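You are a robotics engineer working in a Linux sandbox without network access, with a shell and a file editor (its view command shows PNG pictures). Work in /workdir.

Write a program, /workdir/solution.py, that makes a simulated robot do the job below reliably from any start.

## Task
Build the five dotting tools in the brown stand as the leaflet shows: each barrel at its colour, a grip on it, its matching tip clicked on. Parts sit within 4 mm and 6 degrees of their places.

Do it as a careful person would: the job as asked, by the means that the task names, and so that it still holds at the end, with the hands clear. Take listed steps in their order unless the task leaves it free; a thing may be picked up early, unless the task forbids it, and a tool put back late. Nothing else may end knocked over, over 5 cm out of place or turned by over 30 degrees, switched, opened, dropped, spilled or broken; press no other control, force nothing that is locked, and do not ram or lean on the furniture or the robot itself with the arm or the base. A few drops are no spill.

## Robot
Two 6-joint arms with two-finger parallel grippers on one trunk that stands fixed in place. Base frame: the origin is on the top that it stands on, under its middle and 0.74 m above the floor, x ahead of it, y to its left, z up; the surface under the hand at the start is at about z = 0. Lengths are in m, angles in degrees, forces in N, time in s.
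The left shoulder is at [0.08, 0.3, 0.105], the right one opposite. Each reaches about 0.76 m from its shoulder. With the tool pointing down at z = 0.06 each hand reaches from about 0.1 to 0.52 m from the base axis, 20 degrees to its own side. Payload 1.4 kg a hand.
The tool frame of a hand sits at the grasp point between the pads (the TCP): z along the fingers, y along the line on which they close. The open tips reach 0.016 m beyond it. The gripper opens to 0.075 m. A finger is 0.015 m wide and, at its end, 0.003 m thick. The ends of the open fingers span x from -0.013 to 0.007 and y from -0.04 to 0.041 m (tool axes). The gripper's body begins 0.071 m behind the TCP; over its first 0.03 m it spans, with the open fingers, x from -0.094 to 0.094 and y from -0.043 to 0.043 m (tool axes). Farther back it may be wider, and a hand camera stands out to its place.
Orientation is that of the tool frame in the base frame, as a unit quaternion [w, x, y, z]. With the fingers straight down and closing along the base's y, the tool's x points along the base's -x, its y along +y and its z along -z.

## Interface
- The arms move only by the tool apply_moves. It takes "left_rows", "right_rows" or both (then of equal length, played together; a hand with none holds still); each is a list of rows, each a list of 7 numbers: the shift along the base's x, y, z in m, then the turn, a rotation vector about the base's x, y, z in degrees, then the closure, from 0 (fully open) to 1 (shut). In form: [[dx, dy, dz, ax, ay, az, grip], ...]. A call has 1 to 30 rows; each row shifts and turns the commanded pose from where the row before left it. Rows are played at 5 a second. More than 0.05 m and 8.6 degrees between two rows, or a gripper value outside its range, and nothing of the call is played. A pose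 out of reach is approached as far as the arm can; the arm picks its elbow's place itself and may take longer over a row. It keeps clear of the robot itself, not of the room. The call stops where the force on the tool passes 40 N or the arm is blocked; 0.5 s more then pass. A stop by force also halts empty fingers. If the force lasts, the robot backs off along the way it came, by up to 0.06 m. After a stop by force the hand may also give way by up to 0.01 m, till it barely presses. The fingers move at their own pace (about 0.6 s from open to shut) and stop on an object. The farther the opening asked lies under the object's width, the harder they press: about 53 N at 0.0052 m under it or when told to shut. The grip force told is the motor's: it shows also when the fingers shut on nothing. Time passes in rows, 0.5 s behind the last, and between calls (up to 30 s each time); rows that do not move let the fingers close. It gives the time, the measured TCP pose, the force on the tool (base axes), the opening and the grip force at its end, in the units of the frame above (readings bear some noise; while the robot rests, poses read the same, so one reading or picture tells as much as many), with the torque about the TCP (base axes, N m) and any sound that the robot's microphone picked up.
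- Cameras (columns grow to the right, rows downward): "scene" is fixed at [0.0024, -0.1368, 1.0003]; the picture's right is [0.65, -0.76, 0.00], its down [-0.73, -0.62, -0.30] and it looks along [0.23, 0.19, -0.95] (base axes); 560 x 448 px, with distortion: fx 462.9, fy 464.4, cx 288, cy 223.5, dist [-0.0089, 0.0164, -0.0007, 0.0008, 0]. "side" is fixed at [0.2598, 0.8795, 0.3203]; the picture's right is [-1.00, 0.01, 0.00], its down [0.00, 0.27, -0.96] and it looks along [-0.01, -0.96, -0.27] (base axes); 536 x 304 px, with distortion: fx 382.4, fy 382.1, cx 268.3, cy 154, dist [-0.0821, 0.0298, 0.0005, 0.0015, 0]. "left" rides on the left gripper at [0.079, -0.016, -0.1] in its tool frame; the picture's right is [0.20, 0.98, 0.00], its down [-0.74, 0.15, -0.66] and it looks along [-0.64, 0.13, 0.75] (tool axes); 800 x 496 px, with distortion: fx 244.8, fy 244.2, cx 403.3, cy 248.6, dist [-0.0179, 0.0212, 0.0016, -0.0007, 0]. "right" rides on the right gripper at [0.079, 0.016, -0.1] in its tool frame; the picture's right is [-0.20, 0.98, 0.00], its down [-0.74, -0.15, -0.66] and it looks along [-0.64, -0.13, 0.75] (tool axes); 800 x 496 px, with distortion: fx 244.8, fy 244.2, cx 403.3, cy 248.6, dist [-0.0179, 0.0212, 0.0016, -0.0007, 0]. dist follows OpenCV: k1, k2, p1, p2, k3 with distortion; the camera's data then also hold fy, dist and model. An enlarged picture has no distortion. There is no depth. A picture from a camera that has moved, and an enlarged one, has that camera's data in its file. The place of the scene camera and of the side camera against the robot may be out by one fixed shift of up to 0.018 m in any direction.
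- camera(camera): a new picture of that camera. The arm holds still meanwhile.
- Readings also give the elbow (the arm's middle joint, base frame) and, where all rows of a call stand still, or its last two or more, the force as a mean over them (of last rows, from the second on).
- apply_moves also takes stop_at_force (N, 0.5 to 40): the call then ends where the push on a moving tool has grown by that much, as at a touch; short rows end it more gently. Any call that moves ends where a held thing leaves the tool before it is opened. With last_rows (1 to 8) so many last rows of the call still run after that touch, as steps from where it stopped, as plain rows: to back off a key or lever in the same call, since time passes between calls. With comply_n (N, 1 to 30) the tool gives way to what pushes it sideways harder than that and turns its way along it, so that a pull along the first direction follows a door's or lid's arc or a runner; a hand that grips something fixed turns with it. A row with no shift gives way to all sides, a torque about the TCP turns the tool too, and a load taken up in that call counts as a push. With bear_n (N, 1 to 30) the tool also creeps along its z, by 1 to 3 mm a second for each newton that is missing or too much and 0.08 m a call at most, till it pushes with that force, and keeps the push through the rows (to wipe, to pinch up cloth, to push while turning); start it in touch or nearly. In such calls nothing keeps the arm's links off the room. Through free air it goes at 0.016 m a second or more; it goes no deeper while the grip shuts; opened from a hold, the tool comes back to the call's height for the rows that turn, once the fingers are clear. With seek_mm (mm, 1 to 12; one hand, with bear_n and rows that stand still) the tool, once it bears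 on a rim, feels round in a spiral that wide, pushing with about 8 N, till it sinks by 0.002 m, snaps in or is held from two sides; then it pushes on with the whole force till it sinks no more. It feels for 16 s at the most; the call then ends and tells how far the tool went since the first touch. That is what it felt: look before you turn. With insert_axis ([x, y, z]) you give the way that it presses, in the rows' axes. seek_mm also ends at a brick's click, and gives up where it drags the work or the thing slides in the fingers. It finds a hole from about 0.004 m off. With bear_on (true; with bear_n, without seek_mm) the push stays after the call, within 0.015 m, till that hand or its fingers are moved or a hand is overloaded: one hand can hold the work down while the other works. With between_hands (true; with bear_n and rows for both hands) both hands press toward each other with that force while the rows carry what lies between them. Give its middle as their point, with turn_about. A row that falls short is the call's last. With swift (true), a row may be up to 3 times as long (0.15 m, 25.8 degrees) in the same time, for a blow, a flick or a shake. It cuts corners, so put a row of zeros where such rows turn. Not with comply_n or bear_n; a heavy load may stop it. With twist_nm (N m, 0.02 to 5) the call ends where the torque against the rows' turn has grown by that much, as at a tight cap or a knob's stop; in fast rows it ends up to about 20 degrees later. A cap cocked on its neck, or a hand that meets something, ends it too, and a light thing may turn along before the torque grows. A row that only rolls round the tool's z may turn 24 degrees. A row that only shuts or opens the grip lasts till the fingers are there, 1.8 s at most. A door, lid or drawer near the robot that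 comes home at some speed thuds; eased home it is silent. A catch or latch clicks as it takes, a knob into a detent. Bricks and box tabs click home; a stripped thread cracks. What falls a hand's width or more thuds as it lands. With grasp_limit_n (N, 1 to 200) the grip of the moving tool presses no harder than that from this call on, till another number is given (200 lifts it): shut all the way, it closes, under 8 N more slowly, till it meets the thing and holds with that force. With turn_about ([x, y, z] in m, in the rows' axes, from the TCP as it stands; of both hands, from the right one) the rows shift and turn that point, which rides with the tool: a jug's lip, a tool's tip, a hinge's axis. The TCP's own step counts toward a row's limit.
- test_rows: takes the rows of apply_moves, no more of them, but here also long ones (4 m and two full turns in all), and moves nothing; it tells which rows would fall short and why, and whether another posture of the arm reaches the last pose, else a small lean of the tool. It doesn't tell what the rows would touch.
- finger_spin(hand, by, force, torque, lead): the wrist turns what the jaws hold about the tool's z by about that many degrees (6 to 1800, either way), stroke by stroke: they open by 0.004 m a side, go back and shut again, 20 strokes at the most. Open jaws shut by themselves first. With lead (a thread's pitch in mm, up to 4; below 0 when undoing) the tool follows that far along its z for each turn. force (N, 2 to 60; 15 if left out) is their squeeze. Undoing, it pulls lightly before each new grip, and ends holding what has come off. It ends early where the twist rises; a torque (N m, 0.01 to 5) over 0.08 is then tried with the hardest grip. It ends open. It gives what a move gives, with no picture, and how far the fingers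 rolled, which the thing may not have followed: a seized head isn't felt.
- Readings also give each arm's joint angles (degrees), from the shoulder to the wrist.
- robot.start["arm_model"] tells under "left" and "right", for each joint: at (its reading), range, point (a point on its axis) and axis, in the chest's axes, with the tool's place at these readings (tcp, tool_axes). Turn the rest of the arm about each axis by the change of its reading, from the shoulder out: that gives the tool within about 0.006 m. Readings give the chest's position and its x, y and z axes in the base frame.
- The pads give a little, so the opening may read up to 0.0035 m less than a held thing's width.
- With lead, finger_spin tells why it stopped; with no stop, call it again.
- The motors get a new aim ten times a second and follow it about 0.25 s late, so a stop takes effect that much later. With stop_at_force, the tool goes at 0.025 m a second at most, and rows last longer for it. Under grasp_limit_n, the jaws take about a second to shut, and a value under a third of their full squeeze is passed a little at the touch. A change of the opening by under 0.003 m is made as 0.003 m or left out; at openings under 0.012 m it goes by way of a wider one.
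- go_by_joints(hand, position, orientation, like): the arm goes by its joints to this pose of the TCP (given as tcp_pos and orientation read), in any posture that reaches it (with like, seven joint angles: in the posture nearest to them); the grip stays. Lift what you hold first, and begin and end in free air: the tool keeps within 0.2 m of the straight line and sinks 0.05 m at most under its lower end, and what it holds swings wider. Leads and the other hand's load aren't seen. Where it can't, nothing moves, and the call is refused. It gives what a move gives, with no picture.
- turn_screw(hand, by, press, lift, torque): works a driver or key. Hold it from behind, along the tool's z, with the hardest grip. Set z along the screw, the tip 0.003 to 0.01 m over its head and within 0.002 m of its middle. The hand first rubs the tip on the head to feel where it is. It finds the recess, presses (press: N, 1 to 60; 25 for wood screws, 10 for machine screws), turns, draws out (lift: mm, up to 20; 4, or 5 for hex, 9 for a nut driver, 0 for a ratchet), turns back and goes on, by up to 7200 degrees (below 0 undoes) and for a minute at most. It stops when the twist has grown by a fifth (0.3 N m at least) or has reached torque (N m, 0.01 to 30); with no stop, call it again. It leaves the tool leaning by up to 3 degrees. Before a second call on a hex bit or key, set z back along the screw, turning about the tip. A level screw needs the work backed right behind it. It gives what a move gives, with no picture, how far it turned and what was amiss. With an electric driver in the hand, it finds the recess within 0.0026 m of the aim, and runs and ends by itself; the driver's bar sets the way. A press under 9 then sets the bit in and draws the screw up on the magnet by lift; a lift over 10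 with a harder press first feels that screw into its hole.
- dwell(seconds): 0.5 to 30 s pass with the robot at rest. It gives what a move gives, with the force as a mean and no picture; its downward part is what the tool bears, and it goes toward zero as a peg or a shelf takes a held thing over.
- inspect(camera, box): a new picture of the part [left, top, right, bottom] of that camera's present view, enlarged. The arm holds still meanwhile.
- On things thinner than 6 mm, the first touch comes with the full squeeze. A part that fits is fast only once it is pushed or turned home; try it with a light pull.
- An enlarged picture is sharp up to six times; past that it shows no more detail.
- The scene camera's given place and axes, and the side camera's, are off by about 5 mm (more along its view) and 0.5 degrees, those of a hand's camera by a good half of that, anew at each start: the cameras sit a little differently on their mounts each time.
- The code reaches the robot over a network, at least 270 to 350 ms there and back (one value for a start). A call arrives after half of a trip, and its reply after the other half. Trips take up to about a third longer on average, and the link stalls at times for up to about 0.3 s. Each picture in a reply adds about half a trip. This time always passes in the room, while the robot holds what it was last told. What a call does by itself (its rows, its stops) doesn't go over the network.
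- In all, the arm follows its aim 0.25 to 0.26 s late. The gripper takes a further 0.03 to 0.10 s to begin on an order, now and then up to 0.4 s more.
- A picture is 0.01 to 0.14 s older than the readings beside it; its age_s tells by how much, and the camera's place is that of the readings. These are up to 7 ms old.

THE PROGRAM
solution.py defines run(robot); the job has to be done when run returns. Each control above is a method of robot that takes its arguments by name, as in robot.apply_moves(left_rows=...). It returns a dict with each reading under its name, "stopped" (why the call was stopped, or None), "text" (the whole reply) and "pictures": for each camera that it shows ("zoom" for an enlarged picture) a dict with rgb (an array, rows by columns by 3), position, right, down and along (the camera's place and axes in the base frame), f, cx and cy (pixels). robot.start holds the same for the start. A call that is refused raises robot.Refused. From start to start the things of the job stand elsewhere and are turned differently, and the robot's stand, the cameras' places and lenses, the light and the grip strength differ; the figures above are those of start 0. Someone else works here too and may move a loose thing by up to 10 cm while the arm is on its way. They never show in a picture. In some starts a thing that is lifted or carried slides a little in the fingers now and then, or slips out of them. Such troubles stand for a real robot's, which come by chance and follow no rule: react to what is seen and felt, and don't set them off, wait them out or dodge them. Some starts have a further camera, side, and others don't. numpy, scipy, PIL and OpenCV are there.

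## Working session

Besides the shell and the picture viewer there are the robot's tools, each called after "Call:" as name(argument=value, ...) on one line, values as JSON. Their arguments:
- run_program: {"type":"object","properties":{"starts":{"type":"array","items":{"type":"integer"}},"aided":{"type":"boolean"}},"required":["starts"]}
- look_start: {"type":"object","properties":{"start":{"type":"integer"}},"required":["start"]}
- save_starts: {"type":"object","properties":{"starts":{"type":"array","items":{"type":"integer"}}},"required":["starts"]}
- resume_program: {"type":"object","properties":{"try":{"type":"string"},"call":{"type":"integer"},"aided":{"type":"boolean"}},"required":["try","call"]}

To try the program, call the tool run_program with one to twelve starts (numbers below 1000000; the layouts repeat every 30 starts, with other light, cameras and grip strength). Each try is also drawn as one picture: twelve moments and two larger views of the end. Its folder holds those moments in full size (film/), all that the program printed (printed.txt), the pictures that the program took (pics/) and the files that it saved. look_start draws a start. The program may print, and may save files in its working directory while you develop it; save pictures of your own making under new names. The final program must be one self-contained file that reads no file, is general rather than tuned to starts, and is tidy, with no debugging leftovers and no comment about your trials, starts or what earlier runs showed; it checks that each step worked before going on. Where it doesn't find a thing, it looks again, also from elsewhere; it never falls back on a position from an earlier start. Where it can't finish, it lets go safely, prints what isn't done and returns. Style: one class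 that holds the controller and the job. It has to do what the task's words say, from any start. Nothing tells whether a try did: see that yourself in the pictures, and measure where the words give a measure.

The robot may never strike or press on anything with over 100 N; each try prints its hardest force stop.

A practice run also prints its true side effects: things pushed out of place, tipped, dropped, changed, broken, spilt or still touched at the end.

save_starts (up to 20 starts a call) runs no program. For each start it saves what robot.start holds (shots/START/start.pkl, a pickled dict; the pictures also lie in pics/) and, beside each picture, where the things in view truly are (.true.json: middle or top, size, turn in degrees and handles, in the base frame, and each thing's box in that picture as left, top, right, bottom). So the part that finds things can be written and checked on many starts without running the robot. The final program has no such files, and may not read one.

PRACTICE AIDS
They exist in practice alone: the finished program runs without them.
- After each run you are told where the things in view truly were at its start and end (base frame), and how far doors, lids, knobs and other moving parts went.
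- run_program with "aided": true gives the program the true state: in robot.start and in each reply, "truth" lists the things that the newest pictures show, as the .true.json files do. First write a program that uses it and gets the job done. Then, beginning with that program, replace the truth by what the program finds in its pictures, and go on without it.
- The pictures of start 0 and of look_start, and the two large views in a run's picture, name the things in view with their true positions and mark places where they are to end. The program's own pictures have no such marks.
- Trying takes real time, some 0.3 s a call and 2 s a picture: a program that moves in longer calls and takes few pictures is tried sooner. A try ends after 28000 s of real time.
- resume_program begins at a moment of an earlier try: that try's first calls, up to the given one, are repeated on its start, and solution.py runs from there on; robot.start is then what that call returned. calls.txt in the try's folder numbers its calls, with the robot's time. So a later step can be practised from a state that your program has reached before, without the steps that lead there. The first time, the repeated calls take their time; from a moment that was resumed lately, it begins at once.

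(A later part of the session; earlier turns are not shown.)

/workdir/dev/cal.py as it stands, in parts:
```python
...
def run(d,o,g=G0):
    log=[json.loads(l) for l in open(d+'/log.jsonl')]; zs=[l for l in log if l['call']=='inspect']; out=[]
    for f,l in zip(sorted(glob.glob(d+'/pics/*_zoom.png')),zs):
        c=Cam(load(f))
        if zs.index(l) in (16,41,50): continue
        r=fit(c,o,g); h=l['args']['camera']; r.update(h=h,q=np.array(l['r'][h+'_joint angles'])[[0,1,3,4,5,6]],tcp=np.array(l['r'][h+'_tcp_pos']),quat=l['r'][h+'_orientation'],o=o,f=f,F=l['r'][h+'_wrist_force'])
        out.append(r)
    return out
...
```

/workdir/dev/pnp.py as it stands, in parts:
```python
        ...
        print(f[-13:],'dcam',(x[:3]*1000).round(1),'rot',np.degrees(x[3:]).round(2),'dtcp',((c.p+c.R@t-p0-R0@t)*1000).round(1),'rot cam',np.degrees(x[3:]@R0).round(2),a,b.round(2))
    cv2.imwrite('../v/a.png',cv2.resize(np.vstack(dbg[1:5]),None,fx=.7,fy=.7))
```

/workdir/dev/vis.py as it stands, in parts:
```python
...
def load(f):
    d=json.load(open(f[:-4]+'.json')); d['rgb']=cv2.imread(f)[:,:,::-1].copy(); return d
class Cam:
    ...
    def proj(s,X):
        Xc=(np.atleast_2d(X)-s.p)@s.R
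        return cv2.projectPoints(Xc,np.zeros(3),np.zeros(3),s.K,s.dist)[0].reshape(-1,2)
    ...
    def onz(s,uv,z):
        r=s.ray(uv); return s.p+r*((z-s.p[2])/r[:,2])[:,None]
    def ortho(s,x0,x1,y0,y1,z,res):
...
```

```bash
cd /workdir; cut -c1-420 runs/007_start0/notes.txt; cat > dev/g2.py <<'E'
from vis import *
import glob
d='../runs/007_start0'
log=[json.loads(l) for l in open(d+'/log.jsonl')]; zs=[l for l in log if l['call']=='inspect']; out=[]
for k,(f,l) in enumerate(zip(sorted(glob.glob(d+'/pics/*_zoom.png')),zs)):
    if k%2==0: continue
    c=Cam(load(f)); p=np.array(l['r']['left_tcp_pos']); q=l['r']['left_orientation']; R=Rot.from_quat([*q[1:],q[0]]).as_matrix()
    res=.0005; zz=np.arange(-.3,.04,res); ww=np.arange(-.13,.12,res); Z,W=np.meshgrid(zz,ww)
    P=p+Z.reshape(-1,1)*R[:,2]+W.reshape(-1,1)*R[:,1 if k<2 else 0]
    u=c.proj(P).astype('f'); o=cv2.remap(c.im,u[:,0].reshape(Z.shape),u[:,1].reshape(Z.shape),cv2.INTER_CUBIC)
    o=(255*(o/255.)**.6).astype('uint8')
    for z in np.arange(-.3,.04,.02): i=int((z+.3)/res); o[:,i]=o[:,i]//2+[100,0,0]; cv2.putText(o,str(round(z*1000)),(i-12,12),0,.35,(255,0,0))
    for w in np.arange(-.12,.12,.02): i=int((w+.13)/res); o[i]=o[i]//2+[100,0,0]; cv2.putText(o,str(round(w*1000)),(2,i),0,.35,(255,0,0))
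    out.append(o)
cv2.imwrite('../v/a.png',np.hstack(out)[:,:,::-1])
c=Cam(load('../shots/0/pics/000_scene.png')); print(c.onz([[236,315],[213,312],[260,318]],0.01))
E
cd dev; python3 g2.py
```

```text
1 left err mm [-0.4 -0.9 -0.8] deg [-0.3  0.3  0.1] F [1.5, -0.7, 1.8] 
2 grip left 0.0147 0.1
3 left err mm [ 1.   1.  -0.3] deg [-0.   0.1 -0.1] F [-0.7, 1.7, 0.3] 
4 left err mm [ 0.  -1.4  0.9] deg [ 0.1 -0.2 -0. ] F [2.5, -1.3, 0.1] 
7 left err mm [-0.7  0.1  0.1] deg [ 0.1 -0.1 -0. ] F [-0.4, 0.0, 1.0] 
8 left err mm [ 0.1  0.2 -0.8] deg [ 0.1 -0.1 -0. ] F [0.1, -0.4, -1.6] 
11 left err mm [ 1.   0.4 -0.3] deg [-0.4  0.   0.1] F [0.8, 0.8, -1.2] 
12 left err mm [-0.2 -1.4  0.7] deg [ 0.1 -0.1 -0.2] F [-1.5, 0.5, -1.0] 
[0.16, -0.245, 0.02] 28 0 {'stopped': None, 'text': "right hand would fall short: row 1 (row 1: the arm would meet the robot's body; short by 0.061 m and 7.0 degrees; no clear posture reaches the last pose from here; it does with the tool turned by [-29.0, 9.0, 0.0] degrees about the base axes)", 'right hand would fall short': "row 1 (row 1: the arm would meet the robot's body; short by 0.061 m and 7.0 degrees; no cl
[0.2, -0.3, 0.02] 0 0 {'stopped': None, 'text': "right hand would fall short: row 1 (row 1: the arm would meet the robot's body; short by 0.024 m and 0.0 degrees; no clear posture reaches the last pose from here; it does with the tool turned by [-11.0, 11.0, 0.0] degrees about the base axes)", 'right hand would fall short': "row 1 (row 1: the arm would meet the robot's body; short by 0.024 m and 0.0 degrees; no clear
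[0.17, -0.3, 0.02] 0 -25 {'stopped': None, 'text': "right hand would fall short: row 1 (row 1: the arm would meet the robot's body; short by 0.004 m and 0.0 degrees; no clear posture reaches the last pose from here; it does with the tool turned by [-14.0, 0.0, 6.0] degrees about the base axes)", 'right hand would fall short': "row 1 (row 1: the arm would meet the robot's body; short by 0.004 m and 0.0 degrees; no cle
[0.17, -0.3, 0.02] 90 -25 {'stopped': None, 'text': "right hand would fall short: row 1 (row 1: the arm would meet the robot's body; short by 0.011 m and 4.0 degrees; no clear posture reaches the last pose from here; it does with the tool turned by [-15.0, 0.0, 0.0] degrees about the base axes)", 'right hand would fall short': "row 1 (row 1: the arm would meet the robot's body; short by 0.011 m and 4.0 degrees; no cl
[0.27, -0.02, 0.135] 0 75 {'stopped': None, 'text': 'every row is in reach', 'every row is in reach': '', 'pictures': {}}
[0.3, 0.28, 0.13] 40 70 {'stopped': None, 'text': 'every row is in reach', 'every row is in reach': '', 'pictures': {}}
[[ 0.0155  0.0182  0.01  ]
 [-0.0114  0.0596  0.01  ]
 [ 0.0436 -0.0246  0.01  ]]
```

View /workdir/v/a.png

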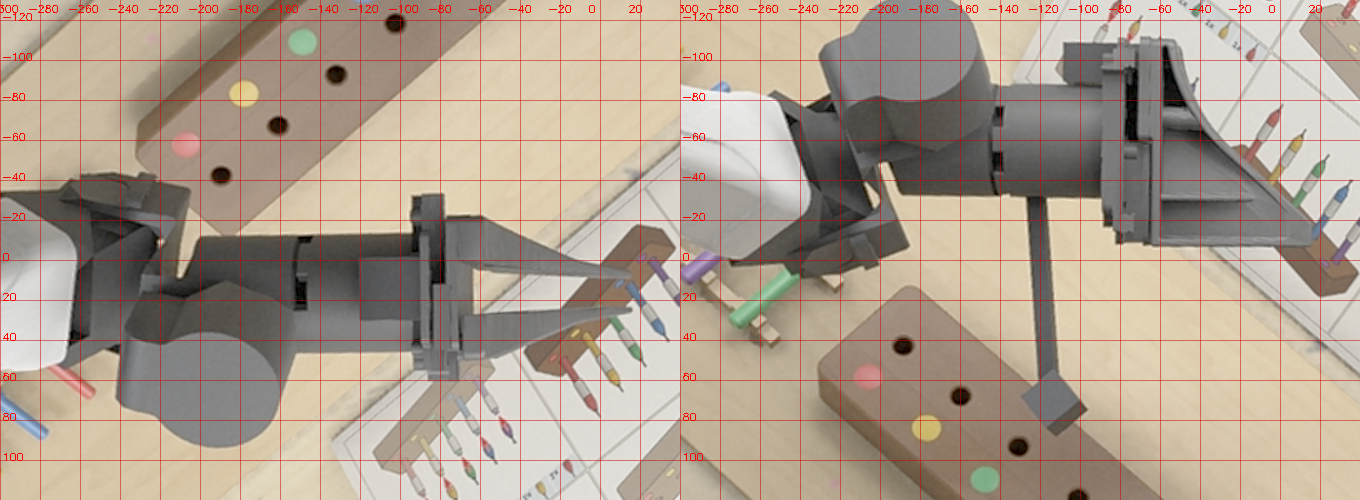

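```bash
cd /workdir/dev; cat > col.py <<'E'
from vis import *
import pickle
ims=[]
for i in range(30):
    s=pickle.load(open(f'../shots/{i}/start.pkl','rb'))
    for h in ('left','right'):
        im=s['pictures'][h]['rgb'][:210,250:720]
        ims.append(cv2.resize(im,(235,105),interpolation=cv2.INTER_AREA))
cv2.imwrite('../v/a.png',np.vstack([np.hstack(ims[i:i+6]) for i in range(0,60,6)])[:,:,::-1])
for i in range(0,30,3):
    s=pickle.load(open(f'../shots/{i}/start.pkl','rb')); d=s['pictures']['left']; print(i,d['f'],d['cx'],d['cy'],d['dist'],s['left_tcp_pos'],s['right_tcp_pos'],list(s['pictures']), ((d['position']-s['left_tcp_pos'])*1000).round(1), s['chest position'])
E
python3 col.py
```

```text
0 244.8 403.3 248.6 [-0.0179  0.0212  0.0016 -0.0007  0.    ] [0.3982, 0.2976, 0.132] [0.3986, -0.2978, 0.1308] ['scene', 'right', 'left', 'side'] [-78.7 -15.6 100.8] [0.0001, -0.0001, 0.1051]
3 244.8 403.3 248.6 [-0.0179  0.0212  0.0016 -0.0007  0.    ] [0.3985, 0.2978, 0.1311] [0.3987, -0.2981, 0.1308] ['scene', 'right', 'left', 'side'] [-79.1 -16.2 100.7] [0.0001, -0.0, 0.105]
6 244.8 403.3 248.6 [-0.0179  0.0212  0.0016 -0.0007  0.    ] [0.3989, 0.2978, 0.1314] [0.3981, -0.2977, 0.1307] ['scene', 'right', 'left', 'side'] [-78.9 -16.  100.2] [-0.0001, 0.0001, 0.105]
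9 244.8 403.3 248.6 [-0.0179  0.0212  0.0016 -0.0007  0.    ] [0.3986, 0.2979, 0.1303] [0.3997, -0.2981, 0.1303] ['scene', 'right', 'left', 'side'] [-78.7 -16.  100.7] [-0.0001, 0.0001, 0.105]
12 244.8 403.3 248.6 [-0.0179  0.0212  0.0016 -0.0007  0.    ] [0.399, 0.2975, 0.1306] [0.3994, -0.2978, 0.1304] ['scene', 'right', 'left', 'side'] [-78.9 -16.5 100.4] [-0.0, -0.0, 0.1051]
15 244.8 403.3 248.6 [-0.0179  0.0212  0.0016 -0.0007  0.    ] [0.3982, 0.2975, 0.1357] [0.3984, -0.2979, 0.1308] ['scene', 'right', 'left', 'side'] [-79.5 -15.7 100.5] [0.0, 0.0001, 0.1049]
18 244.8 403.3 248.6 [-0.0179  0.0212  0.0016 -0.0007  0.    ] [0.3966, 0.2974, 0.1312] [0.3997, -0.2981, 0.1307] ['scene', 'right', 'left', 'side'] [-78.5 -16.3 100.8] [0.0, 0.0001, 0.105]
21 244.8 403.3 248.6 [-0.0179  0.0212  0.0016 -0.0007  0.    ] [0.3975, 0.2977, 0.1323] [0.3979, -0.2975, 0.1307] ['scene', 'right', 'left', 'side'] [-78.4 -15.9 100.4] [0.0, 0.0001, 0.105]
24 244.8 403.3 248.6 [-0.0179  0.0212  0.0016 -0.0007  0.    ] [0.3986, 0.2977, 0.1258] [0.3975, -0.2978, 0.1307] ['scene', 'right', 'left', 'side'] [-78.6 -15.9 100. ] [-0.0002, 0.0, 0.1052]
27 244.8 403.3 248.6 [-0.0179  0.0212  0.0016 -0.0007  0.    ] [0.3987, 0.2978, 0.1313] [0.3976, -0.2981, 0.1309] ['scene', 'right', 'left', 'side'] [-78.5 -16.5 100.5] [0.0, 0.0002, 0.1049]
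```

View /workdir/v/a.png

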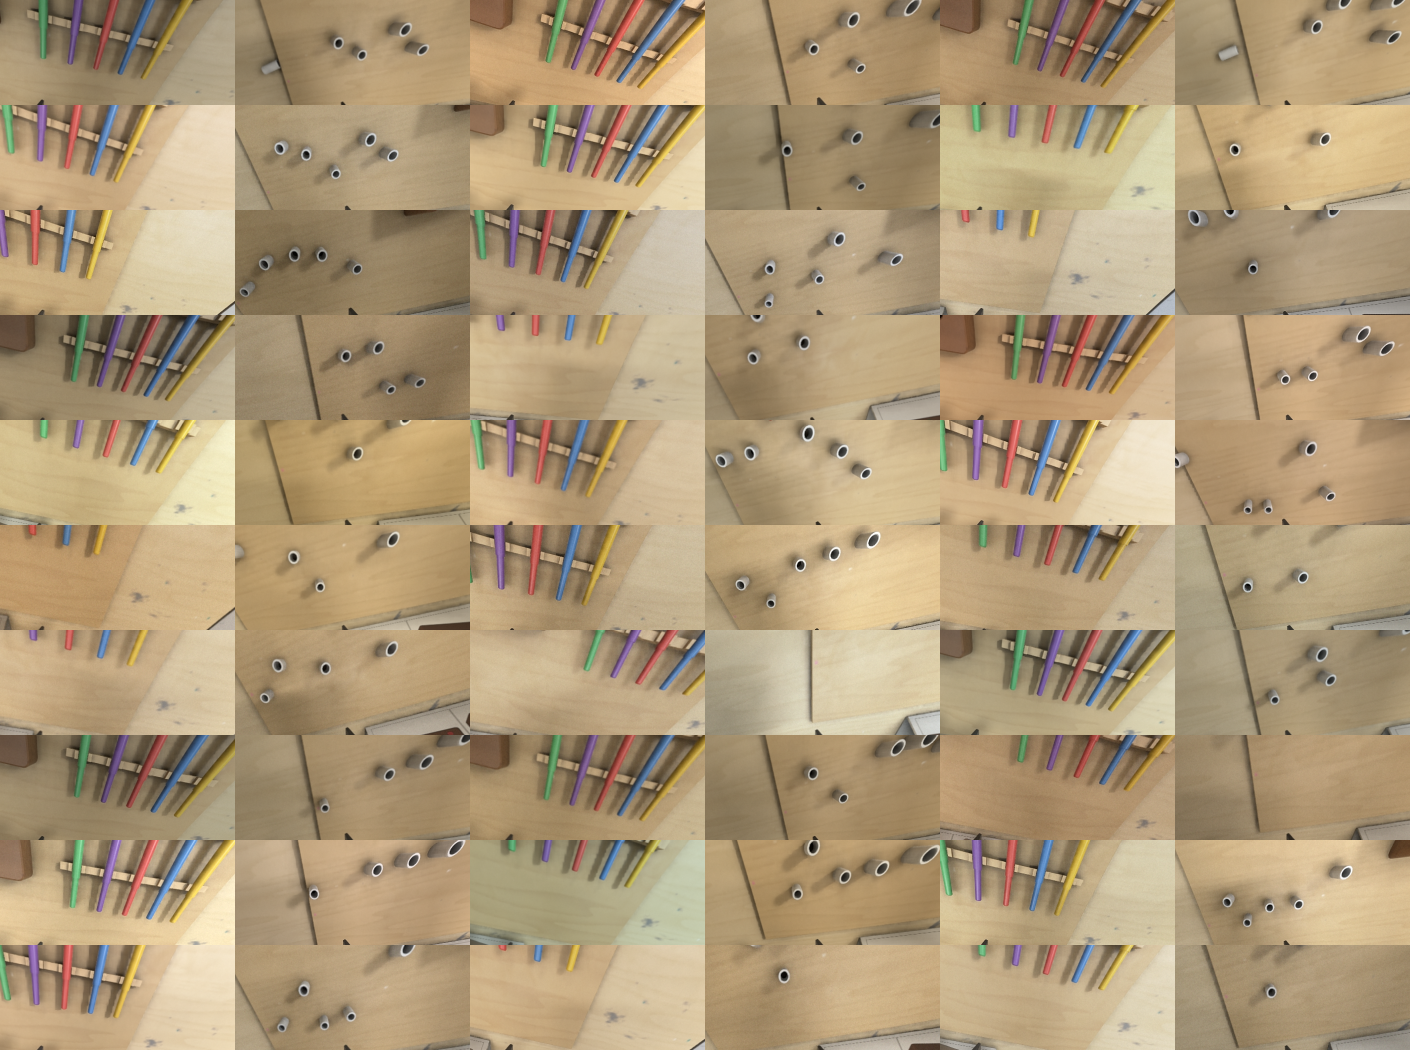

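```bash
cd /workdir/dev; cat > col2.py <<'E'
from vis import *
import pickle
def chroma(im):
    L=np.log(im.astype('f')+8); return np.stack([L[...,0]-L[...,1],L[...,2]-L[...,1]],-1)
plots=[]
for hs in (('left',),('right',),('scene',)):
  acc=np.zeros((400,400,4))
  for i in range(30):
    s=pickle.load(open(f'../shots/{i}/start.pkl','rb'))
    for h in hs:
        c=Cam(s['pictures'][h])
        t=[x for f in ('left','right','scene') for x in json.load(open(f'../shots/{i}/pics/000_{f}.true.json'))['things'] if x['name']=='green tool barrel'][0]['centre']
        if h=='scene': im=c.ortho(t[0]-.12,t[0]+.15,t[1]-.55,t[1]+.2,.02,.002)
        else: im=c.im[:150,300:650] if h=='left' else c.im[:150,250:700]
        im=cv2.GaussianBlur(im,(0,0),.8)
        ch=chroma(im).reshape(-1,2); w=np.median(ch,0); 
        if h!='scene' and i<10: print(h,i,w.round(2),end=' | ')
        d=ch-w; ix=np.clip((d*160+200).astype(int),0,399)
        np.add.at(acc,(399-ix[:,1],ix[:,0]),np.c_[im.reshape(-1,3),np.ones(len(d))])
  o=np.where(acc[...,3:]>2,acc[...,:3]/np.maximum(acc[...,3:],1),255*np.ones(3)); o=o*np.clip(np.log(acc[...,3:]+1)/4,0,1)+255*(1-np.clip(np.log(acc[...,3:]+1)/4,0,1))
  o=o.astype('uint8'); o[::40]=200; o[:,::40]=200; o[200]=0;o[:,200]=0; plots.append(o)
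cv2.imwrite('../v/a.png',np.hstack(plots)[:,:,::-1])
E
python3 col2.py
```

```text
left 0 [ 0.12 -0.23] | left 1 [ 0.2  -0.31] | left 2 [ 0.18 -0.28] | left 3 [ 0.15 -0.23] | left 4 [ 0.14 -0.26] | left 5 [ 0.08 -0.26] | left 6 [ 0.12 -0.25] | left 7 [ 0.13 -0.19] | left 8 [ 0.1  -0.19] | left 9 [ 0.12 -0.23] | right 0 [ 0.15 -0.27] | right 1 [ 0.16 -0.28] | right 2 [ 0.14 -0.26] | right 3 [ 0.11 -0.22] | right 4 [ 0.13 -0.27] | right 5 [ 0.13 -0.29] | right 6 [ 0.14 -0.27] | right 7 [ 0.12 -0.21] | right 8 [ 0.12 -0.21] | right 9 [ 0.14 -0.25] | 
```

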